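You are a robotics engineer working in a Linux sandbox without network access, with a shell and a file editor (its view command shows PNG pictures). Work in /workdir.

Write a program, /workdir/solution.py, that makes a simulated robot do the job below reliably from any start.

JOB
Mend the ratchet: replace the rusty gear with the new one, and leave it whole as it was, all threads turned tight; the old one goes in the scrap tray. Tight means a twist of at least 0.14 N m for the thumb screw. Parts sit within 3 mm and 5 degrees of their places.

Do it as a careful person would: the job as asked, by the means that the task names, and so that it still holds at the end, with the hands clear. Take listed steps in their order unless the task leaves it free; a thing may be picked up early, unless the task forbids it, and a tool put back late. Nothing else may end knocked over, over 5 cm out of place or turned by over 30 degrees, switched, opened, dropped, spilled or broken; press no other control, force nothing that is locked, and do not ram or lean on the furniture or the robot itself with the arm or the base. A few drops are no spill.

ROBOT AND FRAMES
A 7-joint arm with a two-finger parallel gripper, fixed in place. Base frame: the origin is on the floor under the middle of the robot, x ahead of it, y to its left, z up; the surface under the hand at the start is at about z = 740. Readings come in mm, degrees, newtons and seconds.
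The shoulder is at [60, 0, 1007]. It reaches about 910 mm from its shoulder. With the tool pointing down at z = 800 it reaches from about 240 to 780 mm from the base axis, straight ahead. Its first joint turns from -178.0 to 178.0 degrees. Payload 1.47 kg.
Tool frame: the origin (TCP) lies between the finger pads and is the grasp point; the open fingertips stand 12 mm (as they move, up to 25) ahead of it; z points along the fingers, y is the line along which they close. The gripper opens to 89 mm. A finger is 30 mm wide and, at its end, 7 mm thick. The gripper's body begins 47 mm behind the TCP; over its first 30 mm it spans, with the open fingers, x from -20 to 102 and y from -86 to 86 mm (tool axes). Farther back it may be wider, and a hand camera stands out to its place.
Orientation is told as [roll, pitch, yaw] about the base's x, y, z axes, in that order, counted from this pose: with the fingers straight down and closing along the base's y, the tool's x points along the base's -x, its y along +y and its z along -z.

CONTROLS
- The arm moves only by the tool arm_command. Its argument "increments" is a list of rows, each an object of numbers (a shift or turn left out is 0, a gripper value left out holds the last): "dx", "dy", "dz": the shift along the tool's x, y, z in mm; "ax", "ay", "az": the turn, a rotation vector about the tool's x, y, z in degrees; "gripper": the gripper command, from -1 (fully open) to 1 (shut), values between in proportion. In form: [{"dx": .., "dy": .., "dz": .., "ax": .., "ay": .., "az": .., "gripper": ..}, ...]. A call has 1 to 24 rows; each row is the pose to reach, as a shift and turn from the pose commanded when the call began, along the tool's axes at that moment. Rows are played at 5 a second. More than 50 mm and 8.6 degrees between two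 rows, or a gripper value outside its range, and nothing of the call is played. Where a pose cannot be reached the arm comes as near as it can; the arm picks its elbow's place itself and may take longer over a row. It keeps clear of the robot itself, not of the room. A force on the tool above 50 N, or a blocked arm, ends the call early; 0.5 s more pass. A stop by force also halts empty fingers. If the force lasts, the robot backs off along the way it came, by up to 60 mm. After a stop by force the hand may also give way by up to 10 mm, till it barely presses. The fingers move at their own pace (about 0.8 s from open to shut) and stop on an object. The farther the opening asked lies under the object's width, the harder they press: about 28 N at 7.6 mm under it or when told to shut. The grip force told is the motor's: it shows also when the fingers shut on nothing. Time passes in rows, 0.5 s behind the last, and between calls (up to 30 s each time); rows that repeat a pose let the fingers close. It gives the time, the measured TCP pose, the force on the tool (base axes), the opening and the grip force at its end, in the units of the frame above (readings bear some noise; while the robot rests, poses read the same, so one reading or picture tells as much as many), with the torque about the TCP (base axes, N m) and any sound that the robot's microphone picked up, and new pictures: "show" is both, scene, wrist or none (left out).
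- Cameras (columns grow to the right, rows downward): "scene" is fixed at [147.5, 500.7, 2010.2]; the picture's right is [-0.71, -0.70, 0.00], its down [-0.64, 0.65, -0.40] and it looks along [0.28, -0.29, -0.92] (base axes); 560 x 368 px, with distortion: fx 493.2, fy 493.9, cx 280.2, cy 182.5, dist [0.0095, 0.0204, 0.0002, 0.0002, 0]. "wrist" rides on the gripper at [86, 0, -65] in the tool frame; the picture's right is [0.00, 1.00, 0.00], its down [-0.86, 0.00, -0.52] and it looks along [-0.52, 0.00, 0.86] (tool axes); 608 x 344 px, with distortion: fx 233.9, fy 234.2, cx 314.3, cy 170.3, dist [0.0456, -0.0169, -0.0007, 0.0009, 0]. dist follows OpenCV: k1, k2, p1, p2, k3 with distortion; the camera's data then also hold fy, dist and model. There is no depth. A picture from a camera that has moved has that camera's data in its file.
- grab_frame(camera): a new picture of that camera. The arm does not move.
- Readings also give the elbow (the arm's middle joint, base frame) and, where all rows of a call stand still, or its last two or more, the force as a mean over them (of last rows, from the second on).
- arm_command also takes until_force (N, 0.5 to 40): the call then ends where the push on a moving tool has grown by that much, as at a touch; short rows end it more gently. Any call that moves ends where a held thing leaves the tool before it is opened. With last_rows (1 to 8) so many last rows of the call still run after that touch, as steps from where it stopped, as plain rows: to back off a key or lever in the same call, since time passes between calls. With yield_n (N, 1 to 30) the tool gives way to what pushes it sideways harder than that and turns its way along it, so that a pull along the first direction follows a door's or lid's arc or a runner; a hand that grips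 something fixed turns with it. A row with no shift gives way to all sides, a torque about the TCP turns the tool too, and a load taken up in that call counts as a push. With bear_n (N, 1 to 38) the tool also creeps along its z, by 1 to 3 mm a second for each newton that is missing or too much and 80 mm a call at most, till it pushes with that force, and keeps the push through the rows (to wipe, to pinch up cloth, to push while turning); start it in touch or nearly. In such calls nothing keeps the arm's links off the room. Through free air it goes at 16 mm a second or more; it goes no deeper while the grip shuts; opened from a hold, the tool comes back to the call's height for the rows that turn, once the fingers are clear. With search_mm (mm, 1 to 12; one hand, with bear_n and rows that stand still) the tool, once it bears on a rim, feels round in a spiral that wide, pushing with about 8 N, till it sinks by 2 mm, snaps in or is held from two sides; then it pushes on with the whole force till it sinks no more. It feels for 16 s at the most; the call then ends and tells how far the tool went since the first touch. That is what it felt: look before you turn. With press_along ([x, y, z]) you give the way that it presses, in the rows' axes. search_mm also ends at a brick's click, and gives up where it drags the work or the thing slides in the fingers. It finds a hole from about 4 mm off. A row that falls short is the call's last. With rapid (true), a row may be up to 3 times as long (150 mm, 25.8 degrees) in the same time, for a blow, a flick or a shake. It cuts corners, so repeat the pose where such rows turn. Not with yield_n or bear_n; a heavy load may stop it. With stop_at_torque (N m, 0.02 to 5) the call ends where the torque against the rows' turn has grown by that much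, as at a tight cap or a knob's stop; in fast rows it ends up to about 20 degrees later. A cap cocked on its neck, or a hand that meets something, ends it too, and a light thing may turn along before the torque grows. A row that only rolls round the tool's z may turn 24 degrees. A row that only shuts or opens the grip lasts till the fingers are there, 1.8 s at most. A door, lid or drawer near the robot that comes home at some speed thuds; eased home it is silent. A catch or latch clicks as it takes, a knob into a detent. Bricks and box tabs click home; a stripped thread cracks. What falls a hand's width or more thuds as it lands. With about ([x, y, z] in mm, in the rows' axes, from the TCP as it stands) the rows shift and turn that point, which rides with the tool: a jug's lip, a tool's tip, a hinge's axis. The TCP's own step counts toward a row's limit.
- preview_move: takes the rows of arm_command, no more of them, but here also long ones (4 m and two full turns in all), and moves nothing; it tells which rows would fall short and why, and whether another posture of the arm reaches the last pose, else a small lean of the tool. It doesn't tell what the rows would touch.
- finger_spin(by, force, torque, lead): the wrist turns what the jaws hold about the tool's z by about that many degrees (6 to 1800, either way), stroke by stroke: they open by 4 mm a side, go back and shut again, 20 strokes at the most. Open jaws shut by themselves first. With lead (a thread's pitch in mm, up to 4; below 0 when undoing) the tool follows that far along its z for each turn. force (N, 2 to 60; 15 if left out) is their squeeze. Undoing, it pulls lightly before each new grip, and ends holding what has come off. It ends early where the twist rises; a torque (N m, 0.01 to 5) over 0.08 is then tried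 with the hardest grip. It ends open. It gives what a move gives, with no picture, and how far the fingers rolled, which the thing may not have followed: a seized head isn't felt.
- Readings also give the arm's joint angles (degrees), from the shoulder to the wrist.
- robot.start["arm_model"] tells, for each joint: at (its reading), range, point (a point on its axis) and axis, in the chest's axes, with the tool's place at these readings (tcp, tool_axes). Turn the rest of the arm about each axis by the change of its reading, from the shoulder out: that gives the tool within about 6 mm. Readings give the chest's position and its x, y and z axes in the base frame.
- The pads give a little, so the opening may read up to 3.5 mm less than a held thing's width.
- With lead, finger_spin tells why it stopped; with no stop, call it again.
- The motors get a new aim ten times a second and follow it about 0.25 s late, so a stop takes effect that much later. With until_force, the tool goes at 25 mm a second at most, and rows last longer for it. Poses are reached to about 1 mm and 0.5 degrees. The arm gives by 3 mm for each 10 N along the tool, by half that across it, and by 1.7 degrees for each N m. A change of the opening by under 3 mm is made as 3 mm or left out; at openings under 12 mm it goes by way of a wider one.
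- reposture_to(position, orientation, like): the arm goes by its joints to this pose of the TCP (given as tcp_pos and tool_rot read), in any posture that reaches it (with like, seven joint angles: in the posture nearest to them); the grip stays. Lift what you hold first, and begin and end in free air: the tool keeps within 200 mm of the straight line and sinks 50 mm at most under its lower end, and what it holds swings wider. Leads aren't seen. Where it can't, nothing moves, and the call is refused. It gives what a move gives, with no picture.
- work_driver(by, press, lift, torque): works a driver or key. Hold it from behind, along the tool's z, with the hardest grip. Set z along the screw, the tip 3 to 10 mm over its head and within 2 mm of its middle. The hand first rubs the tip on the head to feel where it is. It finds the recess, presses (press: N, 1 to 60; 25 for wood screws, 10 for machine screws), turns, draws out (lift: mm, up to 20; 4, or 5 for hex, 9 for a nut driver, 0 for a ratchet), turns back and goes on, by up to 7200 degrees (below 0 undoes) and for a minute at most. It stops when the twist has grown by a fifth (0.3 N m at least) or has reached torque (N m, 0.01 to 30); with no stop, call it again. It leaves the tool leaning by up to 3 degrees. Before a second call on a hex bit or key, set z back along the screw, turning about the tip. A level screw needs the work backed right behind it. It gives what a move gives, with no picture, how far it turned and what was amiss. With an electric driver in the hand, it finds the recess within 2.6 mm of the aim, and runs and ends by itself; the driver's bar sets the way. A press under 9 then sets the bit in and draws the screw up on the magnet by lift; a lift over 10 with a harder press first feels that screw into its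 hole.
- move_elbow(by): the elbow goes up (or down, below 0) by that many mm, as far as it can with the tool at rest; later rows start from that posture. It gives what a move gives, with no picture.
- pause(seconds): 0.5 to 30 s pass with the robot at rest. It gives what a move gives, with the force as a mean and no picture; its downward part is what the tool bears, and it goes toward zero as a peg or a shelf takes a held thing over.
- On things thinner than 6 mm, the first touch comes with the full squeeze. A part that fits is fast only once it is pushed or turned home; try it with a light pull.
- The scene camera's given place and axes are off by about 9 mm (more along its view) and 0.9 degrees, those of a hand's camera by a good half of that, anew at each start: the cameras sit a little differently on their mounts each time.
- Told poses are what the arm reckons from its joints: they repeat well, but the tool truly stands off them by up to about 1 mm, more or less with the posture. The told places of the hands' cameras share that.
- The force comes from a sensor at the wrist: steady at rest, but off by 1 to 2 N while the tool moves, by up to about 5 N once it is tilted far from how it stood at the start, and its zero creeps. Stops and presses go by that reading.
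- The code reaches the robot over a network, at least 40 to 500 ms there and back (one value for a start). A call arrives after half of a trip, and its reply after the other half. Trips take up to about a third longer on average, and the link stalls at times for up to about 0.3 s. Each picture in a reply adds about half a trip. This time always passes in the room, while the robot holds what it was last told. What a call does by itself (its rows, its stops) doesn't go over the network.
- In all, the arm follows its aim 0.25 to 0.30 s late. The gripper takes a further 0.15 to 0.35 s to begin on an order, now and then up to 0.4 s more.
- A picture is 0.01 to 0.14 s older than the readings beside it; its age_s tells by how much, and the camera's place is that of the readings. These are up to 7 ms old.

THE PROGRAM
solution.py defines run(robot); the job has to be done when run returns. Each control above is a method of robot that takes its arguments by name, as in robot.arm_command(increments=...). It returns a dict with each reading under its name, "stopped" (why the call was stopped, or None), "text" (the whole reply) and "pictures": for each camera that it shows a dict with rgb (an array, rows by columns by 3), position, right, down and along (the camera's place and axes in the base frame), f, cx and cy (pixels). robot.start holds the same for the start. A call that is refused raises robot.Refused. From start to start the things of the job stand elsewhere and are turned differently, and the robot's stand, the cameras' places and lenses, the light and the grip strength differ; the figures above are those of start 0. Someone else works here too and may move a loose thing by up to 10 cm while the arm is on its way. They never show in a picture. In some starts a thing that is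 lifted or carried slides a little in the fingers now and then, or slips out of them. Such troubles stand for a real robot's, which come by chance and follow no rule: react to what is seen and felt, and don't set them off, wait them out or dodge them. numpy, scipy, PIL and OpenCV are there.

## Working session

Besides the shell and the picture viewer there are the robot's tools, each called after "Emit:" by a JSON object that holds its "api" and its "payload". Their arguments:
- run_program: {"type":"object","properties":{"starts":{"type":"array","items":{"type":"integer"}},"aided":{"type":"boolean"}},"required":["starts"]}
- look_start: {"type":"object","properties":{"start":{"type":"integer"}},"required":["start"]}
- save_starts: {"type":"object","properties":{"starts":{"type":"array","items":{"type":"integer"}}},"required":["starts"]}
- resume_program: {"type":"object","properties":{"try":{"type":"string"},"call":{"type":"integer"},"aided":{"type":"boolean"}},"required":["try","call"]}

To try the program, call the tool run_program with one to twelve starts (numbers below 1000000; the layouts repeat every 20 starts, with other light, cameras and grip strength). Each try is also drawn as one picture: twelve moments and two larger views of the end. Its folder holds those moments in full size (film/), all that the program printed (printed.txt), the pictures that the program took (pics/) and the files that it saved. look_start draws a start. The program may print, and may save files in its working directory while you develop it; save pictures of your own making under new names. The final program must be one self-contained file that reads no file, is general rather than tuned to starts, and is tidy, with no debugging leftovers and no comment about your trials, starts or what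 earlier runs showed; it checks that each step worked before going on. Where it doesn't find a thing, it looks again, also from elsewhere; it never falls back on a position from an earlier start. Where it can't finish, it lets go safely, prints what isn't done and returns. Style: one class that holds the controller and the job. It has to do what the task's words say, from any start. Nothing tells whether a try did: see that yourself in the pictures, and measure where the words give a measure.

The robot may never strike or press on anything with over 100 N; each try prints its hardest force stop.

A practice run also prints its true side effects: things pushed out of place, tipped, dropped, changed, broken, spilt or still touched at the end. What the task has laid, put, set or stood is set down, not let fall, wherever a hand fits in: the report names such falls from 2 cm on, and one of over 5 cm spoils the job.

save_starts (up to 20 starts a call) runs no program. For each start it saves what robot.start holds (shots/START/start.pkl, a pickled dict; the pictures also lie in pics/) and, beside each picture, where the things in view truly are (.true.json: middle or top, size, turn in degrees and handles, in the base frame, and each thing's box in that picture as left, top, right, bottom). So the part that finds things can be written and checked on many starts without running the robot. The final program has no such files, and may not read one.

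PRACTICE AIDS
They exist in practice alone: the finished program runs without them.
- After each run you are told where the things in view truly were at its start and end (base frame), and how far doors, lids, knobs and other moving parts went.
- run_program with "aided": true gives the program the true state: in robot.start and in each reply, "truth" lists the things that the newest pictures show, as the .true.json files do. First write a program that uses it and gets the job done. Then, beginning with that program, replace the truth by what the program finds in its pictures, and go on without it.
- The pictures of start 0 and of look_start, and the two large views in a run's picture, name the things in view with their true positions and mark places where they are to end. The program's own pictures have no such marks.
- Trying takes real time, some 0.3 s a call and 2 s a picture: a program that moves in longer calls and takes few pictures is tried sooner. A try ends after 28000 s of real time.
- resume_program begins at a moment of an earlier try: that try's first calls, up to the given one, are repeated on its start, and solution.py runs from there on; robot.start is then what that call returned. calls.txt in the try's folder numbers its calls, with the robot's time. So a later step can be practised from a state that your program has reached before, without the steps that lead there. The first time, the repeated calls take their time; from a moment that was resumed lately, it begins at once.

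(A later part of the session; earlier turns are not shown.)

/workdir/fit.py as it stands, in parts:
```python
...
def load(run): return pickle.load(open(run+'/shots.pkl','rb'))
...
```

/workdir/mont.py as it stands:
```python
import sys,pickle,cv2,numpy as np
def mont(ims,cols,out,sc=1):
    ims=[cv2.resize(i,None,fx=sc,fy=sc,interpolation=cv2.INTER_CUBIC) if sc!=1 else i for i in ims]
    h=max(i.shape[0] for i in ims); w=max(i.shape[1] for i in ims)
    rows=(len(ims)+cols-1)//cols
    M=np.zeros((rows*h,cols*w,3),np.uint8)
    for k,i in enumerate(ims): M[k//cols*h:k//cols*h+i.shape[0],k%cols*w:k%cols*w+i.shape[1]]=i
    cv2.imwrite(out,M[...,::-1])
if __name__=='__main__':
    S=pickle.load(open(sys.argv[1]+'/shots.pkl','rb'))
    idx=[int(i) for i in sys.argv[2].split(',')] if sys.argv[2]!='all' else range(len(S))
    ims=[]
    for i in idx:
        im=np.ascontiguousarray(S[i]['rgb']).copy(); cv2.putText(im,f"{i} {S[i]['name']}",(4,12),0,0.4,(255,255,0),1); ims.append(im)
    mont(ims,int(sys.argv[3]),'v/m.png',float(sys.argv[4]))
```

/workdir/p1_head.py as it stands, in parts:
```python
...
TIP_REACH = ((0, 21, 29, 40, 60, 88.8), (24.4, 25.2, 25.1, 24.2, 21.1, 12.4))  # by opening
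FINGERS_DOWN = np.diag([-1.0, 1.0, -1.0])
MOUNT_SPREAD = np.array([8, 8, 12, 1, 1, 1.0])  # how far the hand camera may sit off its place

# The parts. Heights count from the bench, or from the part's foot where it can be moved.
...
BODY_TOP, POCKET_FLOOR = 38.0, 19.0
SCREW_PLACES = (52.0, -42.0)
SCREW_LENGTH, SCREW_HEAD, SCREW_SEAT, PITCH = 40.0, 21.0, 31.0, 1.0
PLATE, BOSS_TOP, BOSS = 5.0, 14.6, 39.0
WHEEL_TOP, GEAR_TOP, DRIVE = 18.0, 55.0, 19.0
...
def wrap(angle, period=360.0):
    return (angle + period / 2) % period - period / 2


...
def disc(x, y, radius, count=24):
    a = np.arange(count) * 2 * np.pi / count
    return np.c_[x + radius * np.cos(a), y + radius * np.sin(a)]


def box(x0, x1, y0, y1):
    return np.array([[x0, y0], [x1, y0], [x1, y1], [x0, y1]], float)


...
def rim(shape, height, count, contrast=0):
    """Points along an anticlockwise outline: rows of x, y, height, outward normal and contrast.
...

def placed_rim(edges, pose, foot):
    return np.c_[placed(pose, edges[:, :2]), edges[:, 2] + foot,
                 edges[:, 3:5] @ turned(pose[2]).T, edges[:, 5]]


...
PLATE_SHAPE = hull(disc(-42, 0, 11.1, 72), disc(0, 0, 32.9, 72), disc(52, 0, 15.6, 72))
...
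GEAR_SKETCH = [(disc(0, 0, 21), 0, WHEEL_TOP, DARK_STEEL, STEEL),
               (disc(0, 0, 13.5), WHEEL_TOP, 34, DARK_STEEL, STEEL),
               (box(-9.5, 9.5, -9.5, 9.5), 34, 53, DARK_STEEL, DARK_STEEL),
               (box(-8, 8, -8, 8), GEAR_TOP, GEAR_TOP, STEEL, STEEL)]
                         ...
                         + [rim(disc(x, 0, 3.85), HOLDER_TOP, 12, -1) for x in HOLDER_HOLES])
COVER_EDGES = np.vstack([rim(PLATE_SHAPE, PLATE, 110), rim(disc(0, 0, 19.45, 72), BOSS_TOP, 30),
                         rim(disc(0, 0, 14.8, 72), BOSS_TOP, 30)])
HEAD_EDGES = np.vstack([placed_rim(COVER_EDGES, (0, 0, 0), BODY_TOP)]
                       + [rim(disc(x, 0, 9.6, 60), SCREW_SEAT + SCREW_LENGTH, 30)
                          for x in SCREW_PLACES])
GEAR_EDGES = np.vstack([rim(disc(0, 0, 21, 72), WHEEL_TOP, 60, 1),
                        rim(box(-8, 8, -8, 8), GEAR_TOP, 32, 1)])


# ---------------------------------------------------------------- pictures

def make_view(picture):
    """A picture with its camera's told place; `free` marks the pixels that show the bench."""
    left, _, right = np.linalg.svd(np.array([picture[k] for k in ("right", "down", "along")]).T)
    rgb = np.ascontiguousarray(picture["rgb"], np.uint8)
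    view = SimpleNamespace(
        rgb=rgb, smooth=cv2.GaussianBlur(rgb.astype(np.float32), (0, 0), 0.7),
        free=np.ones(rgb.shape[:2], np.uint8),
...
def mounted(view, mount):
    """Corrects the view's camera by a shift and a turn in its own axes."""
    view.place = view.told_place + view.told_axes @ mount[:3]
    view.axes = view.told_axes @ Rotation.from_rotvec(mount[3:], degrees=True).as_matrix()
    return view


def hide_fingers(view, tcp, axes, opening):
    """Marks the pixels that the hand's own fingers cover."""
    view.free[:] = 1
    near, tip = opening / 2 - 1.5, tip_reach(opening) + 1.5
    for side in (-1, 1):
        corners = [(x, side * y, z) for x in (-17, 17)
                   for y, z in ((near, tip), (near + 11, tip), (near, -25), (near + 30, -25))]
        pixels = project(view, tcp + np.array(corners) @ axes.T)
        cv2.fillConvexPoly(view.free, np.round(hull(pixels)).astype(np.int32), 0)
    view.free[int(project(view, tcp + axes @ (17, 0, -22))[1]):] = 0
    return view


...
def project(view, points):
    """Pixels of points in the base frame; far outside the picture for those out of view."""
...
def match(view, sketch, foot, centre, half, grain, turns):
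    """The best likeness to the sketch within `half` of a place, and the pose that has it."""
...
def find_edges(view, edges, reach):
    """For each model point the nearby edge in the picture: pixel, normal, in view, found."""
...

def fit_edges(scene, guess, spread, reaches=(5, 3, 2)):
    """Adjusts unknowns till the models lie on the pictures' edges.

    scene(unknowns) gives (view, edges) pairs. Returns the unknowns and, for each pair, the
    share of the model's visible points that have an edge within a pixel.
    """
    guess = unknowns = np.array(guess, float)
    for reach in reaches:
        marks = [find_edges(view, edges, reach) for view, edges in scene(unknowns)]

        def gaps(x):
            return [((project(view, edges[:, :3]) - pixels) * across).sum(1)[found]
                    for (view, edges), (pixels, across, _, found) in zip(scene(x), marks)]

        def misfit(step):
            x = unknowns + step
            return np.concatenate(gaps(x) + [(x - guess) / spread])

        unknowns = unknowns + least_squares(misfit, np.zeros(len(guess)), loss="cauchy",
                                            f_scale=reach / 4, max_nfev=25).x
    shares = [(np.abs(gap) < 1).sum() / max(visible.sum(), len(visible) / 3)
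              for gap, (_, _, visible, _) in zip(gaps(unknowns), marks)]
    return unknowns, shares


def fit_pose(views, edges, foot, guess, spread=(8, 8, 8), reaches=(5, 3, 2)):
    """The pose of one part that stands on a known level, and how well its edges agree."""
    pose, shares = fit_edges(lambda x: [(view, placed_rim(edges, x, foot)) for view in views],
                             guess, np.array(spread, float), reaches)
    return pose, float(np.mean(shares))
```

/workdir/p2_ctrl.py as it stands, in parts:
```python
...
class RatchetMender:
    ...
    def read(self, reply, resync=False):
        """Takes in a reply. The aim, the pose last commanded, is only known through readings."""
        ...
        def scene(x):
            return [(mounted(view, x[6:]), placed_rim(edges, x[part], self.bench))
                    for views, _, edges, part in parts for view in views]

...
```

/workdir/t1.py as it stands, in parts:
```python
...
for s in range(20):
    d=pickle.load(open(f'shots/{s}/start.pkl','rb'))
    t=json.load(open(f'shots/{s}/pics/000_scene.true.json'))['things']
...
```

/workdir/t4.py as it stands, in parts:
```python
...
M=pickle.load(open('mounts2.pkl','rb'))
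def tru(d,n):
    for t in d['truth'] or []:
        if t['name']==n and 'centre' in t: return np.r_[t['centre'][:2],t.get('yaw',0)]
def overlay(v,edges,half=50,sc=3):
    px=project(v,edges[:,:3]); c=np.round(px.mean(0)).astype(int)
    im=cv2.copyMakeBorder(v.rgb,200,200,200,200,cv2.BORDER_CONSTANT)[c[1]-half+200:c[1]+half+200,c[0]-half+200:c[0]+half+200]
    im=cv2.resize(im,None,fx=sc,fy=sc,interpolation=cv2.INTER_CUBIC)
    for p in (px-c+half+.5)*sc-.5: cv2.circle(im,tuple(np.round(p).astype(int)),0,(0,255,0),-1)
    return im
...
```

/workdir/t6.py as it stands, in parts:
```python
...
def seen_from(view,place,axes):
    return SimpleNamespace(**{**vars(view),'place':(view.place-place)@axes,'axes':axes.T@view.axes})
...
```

View /workdir/v/m.png

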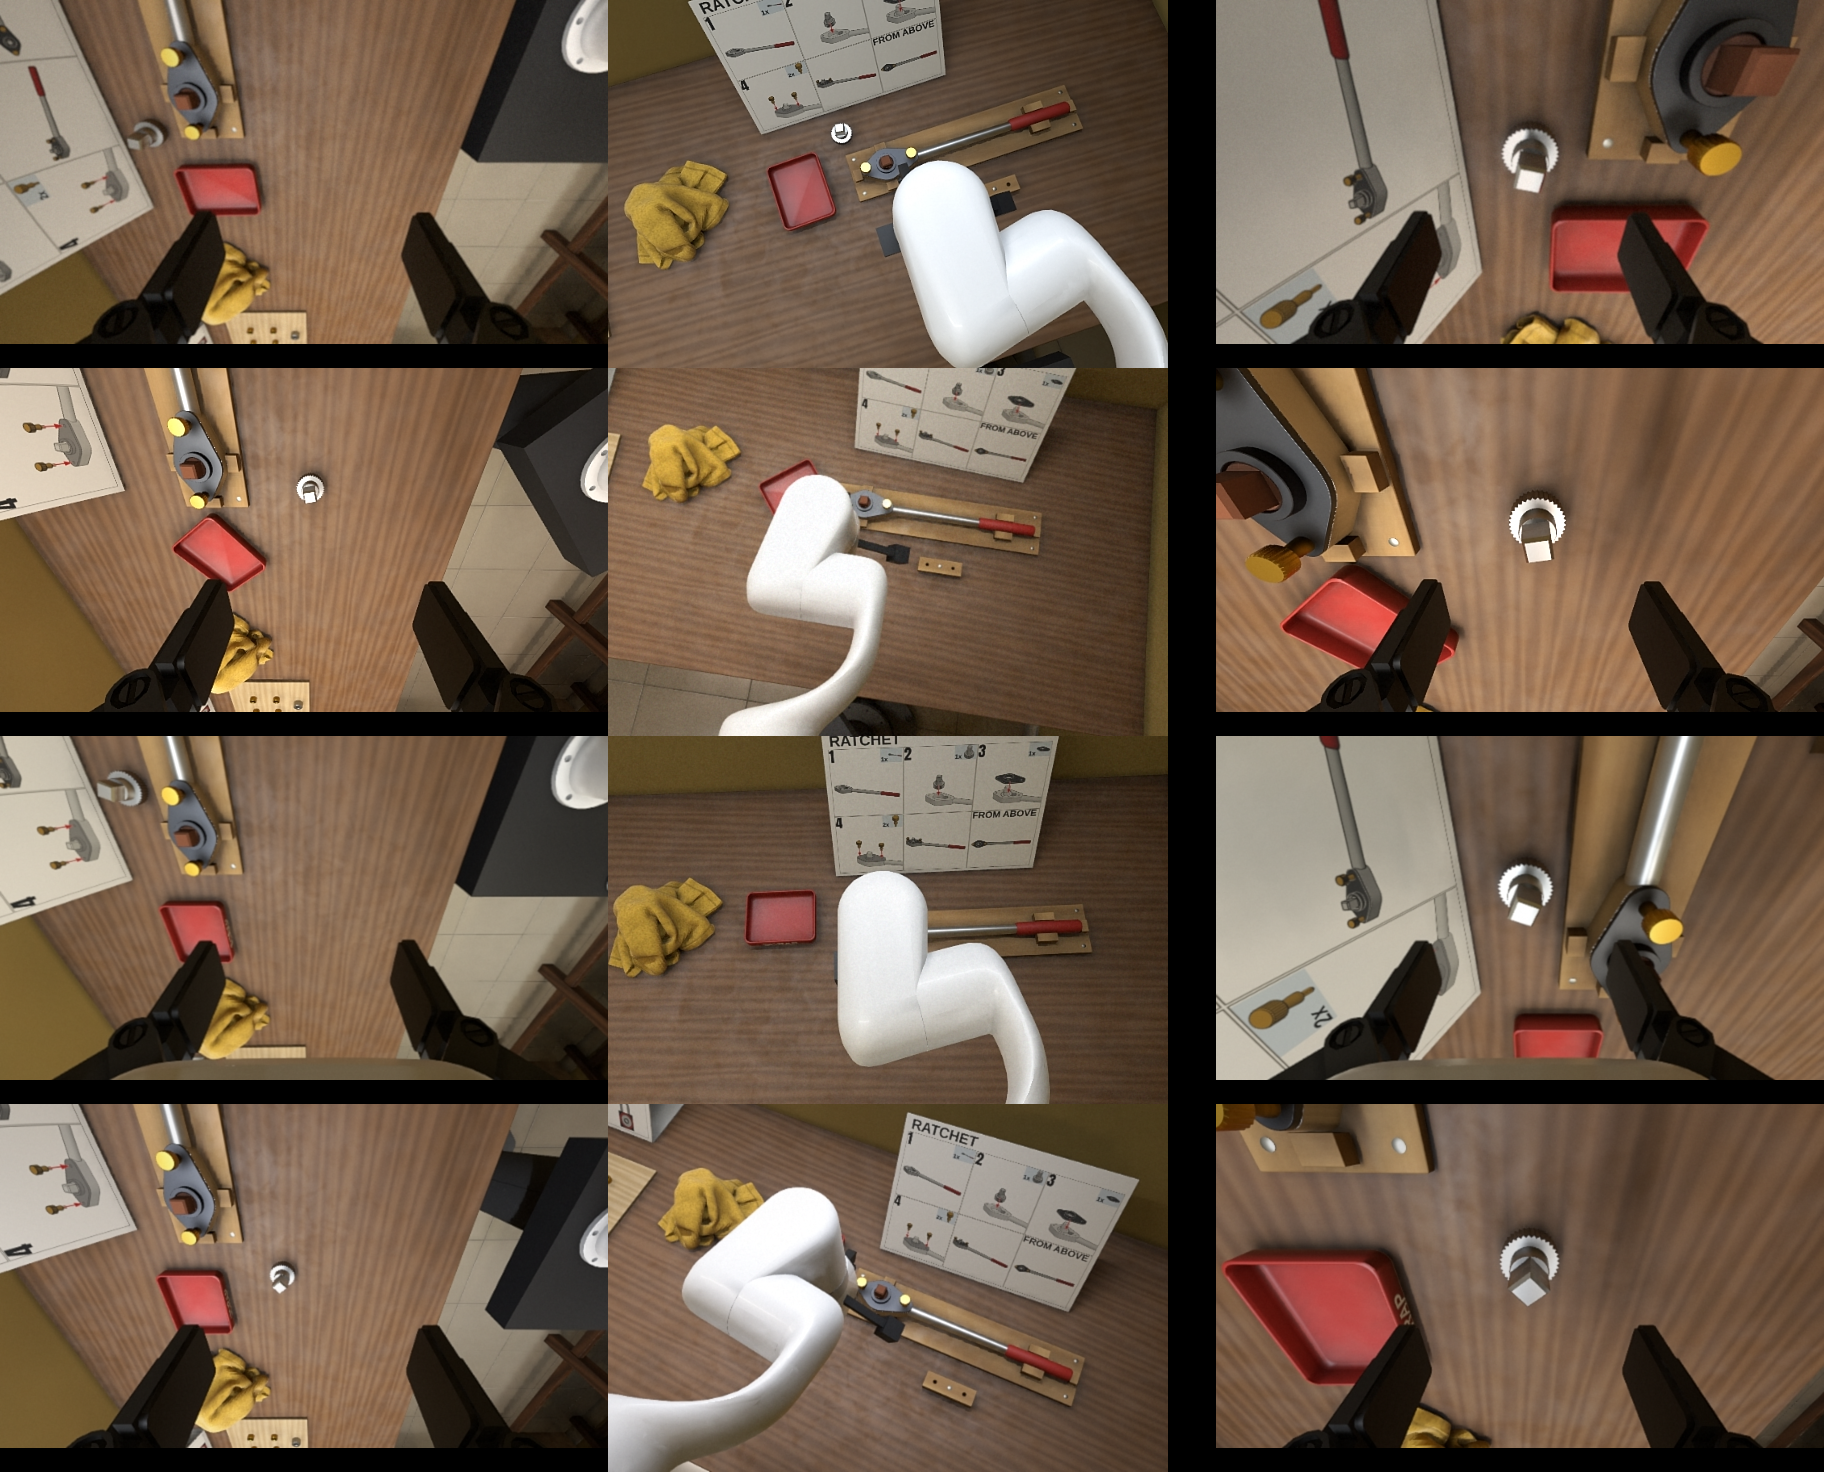

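```bash
cd /workdir && cp p1_head.py old_p1.py && cp p2_ctrl.py old_p2.py && python3 - <<'EOF'
import pickle,numpy as np
for s in range(20):
    d=pickle.load(open(f'shots/{s}/start.pkl','rb')); print(s,d['chest position'],d['arm_model']['point'][1],d['tcp_pos'],np.round(d['chest axes'][0],3))
s=open('p1_head.py').read()
a=s.index('def fit_edges'); 
s=s[:a]+'''def fit_edges(scene, guess, spread, reaches=(5, 3, 2)):
    """Adjusts unknowns till the models lie on the pictures' edges.

    scene(unknowns) gives (view, edges) pairs. Returns the unknowns and, for each pair, the
    share of the model's visible points that have an edge within a pixel.
    """
    unknowns, stiffness = np.array(guess, float), 1 / np.square(spread)
    for reach in reaches:
        marks = [find_edges(view, edges, reach) for view, edges in scene(unknowns)]

        def gaps(x):
            return [((project(view, edges[:, :3]) - pixels) * across).sum(1)[found]
                    for (view, edges), (pixels, across, _, found) in zip(scene(x), marks)]

        gap = np.concatenate(gaps(unknowns))
        slopes = np.array([np.concatenate(gaps(unknowns + nudge)) - gap
                           for nudge in 0.01 * np.eye(len(guess))]) / 0.01
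        step = np.zeros(len(guess))
        for tolerance in np.geomspace(reach, reach / 4, 8):
            weighed = slopes / (1 + ((gap + step @ slopes) / tolerance) ** 2)
            step = -np.linalg.solve(weighed @ slopes.T + np.diag(stiffness),
                                    weighed @ gap + stiffness * (unknowns - guess))
        unknowns = unknowns + step
    shares = [(np.abs(gap) < 1).sum() / max(visible.sum(), len(visible) / 3)
              for gap, (_, _, visible, _) in zip(gaps(unknowns), marks)]
    return unknowns, shares


def fit_pose(views, edges, foot, guess):
    """The pose of one part that stands on a known level, and how well its edges agree."""
    pose, shares = fit_edges(lambda x: [(view, placed_rim(edges, x, foot)) for view in views],
                             guess, np.full(3, 8.0), (5, 4, 3, 2))
    return pose, float(np.mean(shares))

'''
s=s.replace('''def hide_fingers(''','''def seen_from(view, place, axes):
    """The view with its camera given in another frame."""
    return SimpleNamespace(**{**vars(view), "place": (view.place - place) @ axes,
                              "axes": axes.T @ view.axes})


def hide_fingers(''')
s=s.replace('''FINGERS_DOWN = np.diag([-1.0, 1.0, -1.0])
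''','''FINGERS_DOWN = np.diag([-1.0, 1.0, -1.0])
HAND = np.diag([1.0, -1.0, -1.0])  # the hand's axes in the tool's: x toward the camera, z up
''')
s=s.replace('''def placed_rim(''','''def facing(edges, least):
    """The part of a rim that faces along x, where the hand camera is."""
    return edges[edges[:, 3] > least]


def placed_rim(''')
a=s.index('COVER_EDGES = '); b=s.index('# ---------------------------------------------------------------- pictures')
s=s[:a]+'''COVER_EDGES = np.vstack([rim(PLATE_SHAPE, PLATE, 110), rim(disc(0, 0, 19.45, 72), BOSS_TOP, 30),
                         rim(disc(0, 0, 14.8, 72), BOSS_TOP, 30)])
HEAD_EDGES = np.vstack([placed_rim(COVER_EDGES, (0, 0, 0), BODY_TOP)]
                       + [rim(disc(x, 0, 9.6, 60), SCREW_SEAT + SCREW_LENGTH, 30)
                          for x in SCREW_PLACES])
LOOSE_COVER_EDGES = np.vstack([COVER_EDGES] + [rim(disc(x, 0, 3.75), PLATE, 16) for x in SCREW_PLACES])
BODY_EDGES = np.vstack([rim(PLATE_SHAPE, BODY_TOP, 110, 1), rim(disc(0, 0, 22.75, 72), BODY_TOP, 40)]
                       + [rim(disc(x, 0, 3.4), BODY_TOP, 14, -1) for x in SCREW_PLACES])
GEAR_EDGES = np.vstack([rim(disc(0, 0, 21, 72), WHEEL_TOP, 60, 1),
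                        rim(box(-8.2, 8.2, -8.2, 8.2), GEAR_TOP, 40, 1)])
SCREW_EDGES = rim(disc(0, 0, 9.6, 60), SCREW_LENGTH, 40)
HELD_SCREW_EDGES = np.vstack([SCREW_EDGES, facing(rim(disc(0, 0, 10.1, 60), 28.2, 40), 0.45),
                              facing(rim(disc(0, 0, 6.1, 60), 12, 30), 0.1),
                              facing(rim(disc(0, 0, 2.7, 60), 0, 24), 0.1)])


'''+s[b:]
open('p1_head.py','w').write(s)
EOF
python3 t4.py | awk '{print $1,$2,$(NF-9),$(NF-8),$(NF-7),$(NF-6),$(NF-5),$(NF-4)}' | head -0; python3 t4.py | sed 's/cam.*//' | head -18
```

```text
0 [0.1, 0.0, 1007.0] [60.0, 0.0, 0.0] [362.7, 146.7, 1103.3] [1. 0. 0.]
1 [0.0, -0.1, 1006.8] [60.0, 0.0, 0.0] [424.0, -44.4, 1025.3] [1. 0. 0.]
2 [0.1, 0.2, 1007.2] [60.0, 0.0, 0.0] [442.0, -138.3, 1061.5] [1. 0. 0.]
3 [0.1, -0.1, 1006.9] [60.0, 0.0, 0.0] [463.2, -130.2, 1071.6] [1. 0. 0.]
4 [-0.0, -0.0, 1006.9] [60.0, 0.0, 0.0] [371.3, 124.9, 1086.3] [1. 0. 0.]
5 [-0.0, 0.1, 1006.9] [60.0, 0.0, 0.0] [516.2, 38.5, 1014.1] [1. 0. 0.]
6 [0.1, -0.0, 1007.1] [60.0, 0.0, 0.0] [414.5, -142.0, 1071.6] [1. 0. 0.]
7 [0.2, -0.1, 1006.8] [60.0, 0.0, 0.0] [445.0, -32.5, 1031.2] [1. 0. 0.]
8 [-0.1, -0.0, 1007.0] [60.0, 0.0, 0.0] [423.0, -265.5, 1103.9] [1. 0. 0.]
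9 [-0.0, -0.1, 1007.0] [60.0, 0.0, 0.0] [386.0, 67.6, 1100.5] [1. 0. 0.]
10 [0.0, 0.1, 1007.1] [60.0, 0.0, 0.0] [432.9, -209.9, 1054.1] [1. 0. 0.]
11 [0.0, -0.0, 1007.0] [60.0, 0.0, 0.0] [377.7, 351.5, 1080.8] [1. 0. 0.]
12 [-0.1, -0.1, 1007.0] [60.0, 0.0, 0.0] [399.7, 233.6, 1087.5] [1. 0. 0.]
13 [0.1, -0.1, 1006.7] [60.0, 0.0, 0.0] [425.8, -182.8, 1025.1] [1. 0. 0.]
14 [0.1, 0.1, 1006.7] [60.0, 0.0, 0.0] [407.1, -59.3, 1080.0] [1. 0. 0.]
15 [-0.0, 0.1, 1007.0] [60.0, 0.0, 0.0] [238.5, 322.8, 1030.9] [1. 0. 0.]
16 [-0.0, -0.1, 1006.9] [60.0, 0.0, 0.0] [470.9, -60.4, 1009.6] [1. 0. 0.]
17 [-0.1, -0.1, 1007.1] [60.0, 0.0, 0.0] [432.0, 195.3, 1016.8] [1. 0. 0.]
18 [-0.0, 0.1, 1006.9] [60.0, 0.0, 0.0] [454.9, 84.6, 1031.6] [1. 0. 0.]
19 [-0.1, 0.2, 1007.0] [60.0, 0.0, 0.0] [438.0, 3.8, 1074.8] [ 1. -0.  0.]Traceback (most recent call last):
  File "/workdir/t4.py", line 24, in <module>
    q,sh=fit_pose([v],GEAR_EDGES,740,p,(8,8,15))
         ~~~~~~~~^^^^^^^^^^^^^^^^^^^^^^^^^^^^^^^
TypeError: fit_pose() takes 4 positional arguments but 5 were given
Traceback (most recent call last):
  File "/workdir/t4.py", line 24, in <module>
    q,sh=fit_pose([v],GEAR_EDGES,740,p,(8,8,15))
         ~~~~~~~~^^^^^^^^^^^^^^^^^^^^^^^^^^^^^^^
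TypeError: fit_pose() takes 4 positional arguments but 5 were given
```

```bash
cd /workdir && sed -i 's/,(8,8,15))/)/' t4.py && python3 t4.py | sed 's/cam.*//' | head -21
```

```text
runs/005_start0 0.83 [ 1.8 -0.6 -5. ] 0.70 [ 0.8 -0.9 -3. ] 
runs/005_start0 0.76 [ 1.8 -0.6 -5. ] 0.49 [ 0.9 -0.7  2.2] 
runs/005_start0 0.77 [ 0.6 -1.8 -3. ] 0.77 [ 0.2 -1.4 -1.8] 
runs/005_start1 0.81 [ 1.3 -0.1  5. ] 0.74 [0.  0.4 5.1] 
runs/005_start1 0.77 [ 1.3 -0.1  5. ] 0.51 [-0.1  0.5  6. ] 
runs/005_start1 0.82 [0.1 0.2 5. ] 0.62 [-0.1  0.3  1.3] 
runs/005_start11 0.82 [ 0.5 -0.3  3. ] 0.75 [-0.4  0.1  3.8] 
runs/005_start11 0.75 [ 0.5 -0.3  3. ] 0.48 [-0.3 -0.1  5. ] 
runs/005_start11 0.83 [ 0.5 -0.3  3. ] 0.63 [-0.6 -0.5  2.1] 
runs/005_start12 0.87 [ 0.5 -0.3  4. ] 0.79 [ 0.1 -0.3  3.4] 
runs/005_start12 0.82 [ 0.4 -0.4 -3.5] 0.58 [ 0.2 -0.1 -3.3] 
runs/005_start12 0.82 [ 0.5 -0.3  4. ] 0.63 [ 0.3 -0.   1.8] 
runs/005_start15 0.83 [0.6 0.5 3. ] 0.69 [0.2 0.7 3.2] 
runs/005_start15 0.80 [0.6 0.5 3. ] 0.36 [-0.1  0.7  0.8] 
runs/005_start15 0.81 [0.6 0.5 3. ] 0.61 [-0.2  0.8  2.3] 
runs/005_start16 0.91 [ 0.1  0.2 -3. ] 0.71 [-0.1  0.1 -1.3] 
runs/005_start16 0.85 [ 1.3 -0.1 -3. ] 0.50 [-0.1 -0.  -0.9] 
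runs/005_start16 0.83 [ 0.1  0.2 -3. ] 0.65 [-0.2 -0.  -0.6] 
runs/005_start19 0.75 [ 1.1  0.5 -2.5] 0.76 [ 0.5  0.8 -3. ] 
runs/005_start19 0.71 [ 2.1 -0.2 -2.5] 0.51 [ 0.8  0.9 -5.8] 
runs/005_start19 0.81 [ 1.1  0.5 -2.5] 0.70 [ 0.7  0.9 -2.1] 
```

```bash
cd /workdir && cat > t9.py <<'EOF'
from t4 import *
ims=[]
def E(p): return np.vstack([rim(disc(0,0,p[0],72),WHEEL_TOP,60,1),rim(box(-p[1],p[1],-p[1],p[1]),GEAR_TOP,40,1)])
for r in sorted(M)[:6]:
    S=pickle.load(open(r+'/shots.pkl','rb'))
    for d in S[-2:]:
        ax=Rotation.from_euler('xyz',d['rot'],degrees=True).as_matrix()@FINGERS_DOWN
        v=hide_fingers(mounted(make_view(d),M[r]),np.array(d['tcp']),ax,d['w']); tp=tru(d,'new gear')
        s,p=match(v,GEAR_SKETCH,740,tp[:2]+(7,-5),40,1.2,np.arange(0,90,7.5))
        q,sh=fit_edges(lambda x:[(v,placed_rim(E(x[3:]),x[:3],740))],np.r_[p,21,8],np.r_[8,8,8,1,1.],(5,4,3,2))
        e2=q[:3]-tp;e2[2]=wrap(e2[2],90)
        print(r,e2,q[3:],sh)
        ims.append(overlay(v,placed_rim(E(q[3:]),q[:3],740),45,5))
mont(ims,4,'v/m.png')
EOF
python3 t9.py
```

```text
runs/005_start0 [ 0.7 -0.1  0.4] [21.6  7.6] [np.float64(0.94)]
runs/005_start0 [ 0.3 -1.  -0.2] [21.6  7.7] [np.float64(0.87)]
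runs/005_start1 [-0.1  0.6 -0.1] [21.5  7.5] [np.float64(0.95)]
runs/005_start1 [-0.1  0.7 -0.1] [21.6  7.7] [np.float64(0.88)]
runs/005_start11 [-0.4 -0.1 -0.3] [21.4  7.5] [np.float64(0.97)]
runs/005_start11 [-0.6 -0.1 -0.4] [21.5  7.6] [np.float64(0.85)]
runs/005_start12 [ 0.2 -0.   0.2] [21.3  7.5] [np.float64(0.96)]
runs/005_start12 [0.3 0.3 0.3] [21.4  7.5] [np.float64(0.86)]
runs/005_start15 [-0.1  0.8  0.5] [21.4  7.6] [np.float64(0.93)]
runs/005_start15 [-0.2  1.1  0.7] [21.4  7.5] [np.float64(0.87)]
runs/005_start16 [-0.2  0.  -0.5] [21.5  7.6] [np.float64(0.97)]
runs/005_start16 [-0.3  0.4 -0.7] [21.6  7.6] [np.float64(0.89)]
```

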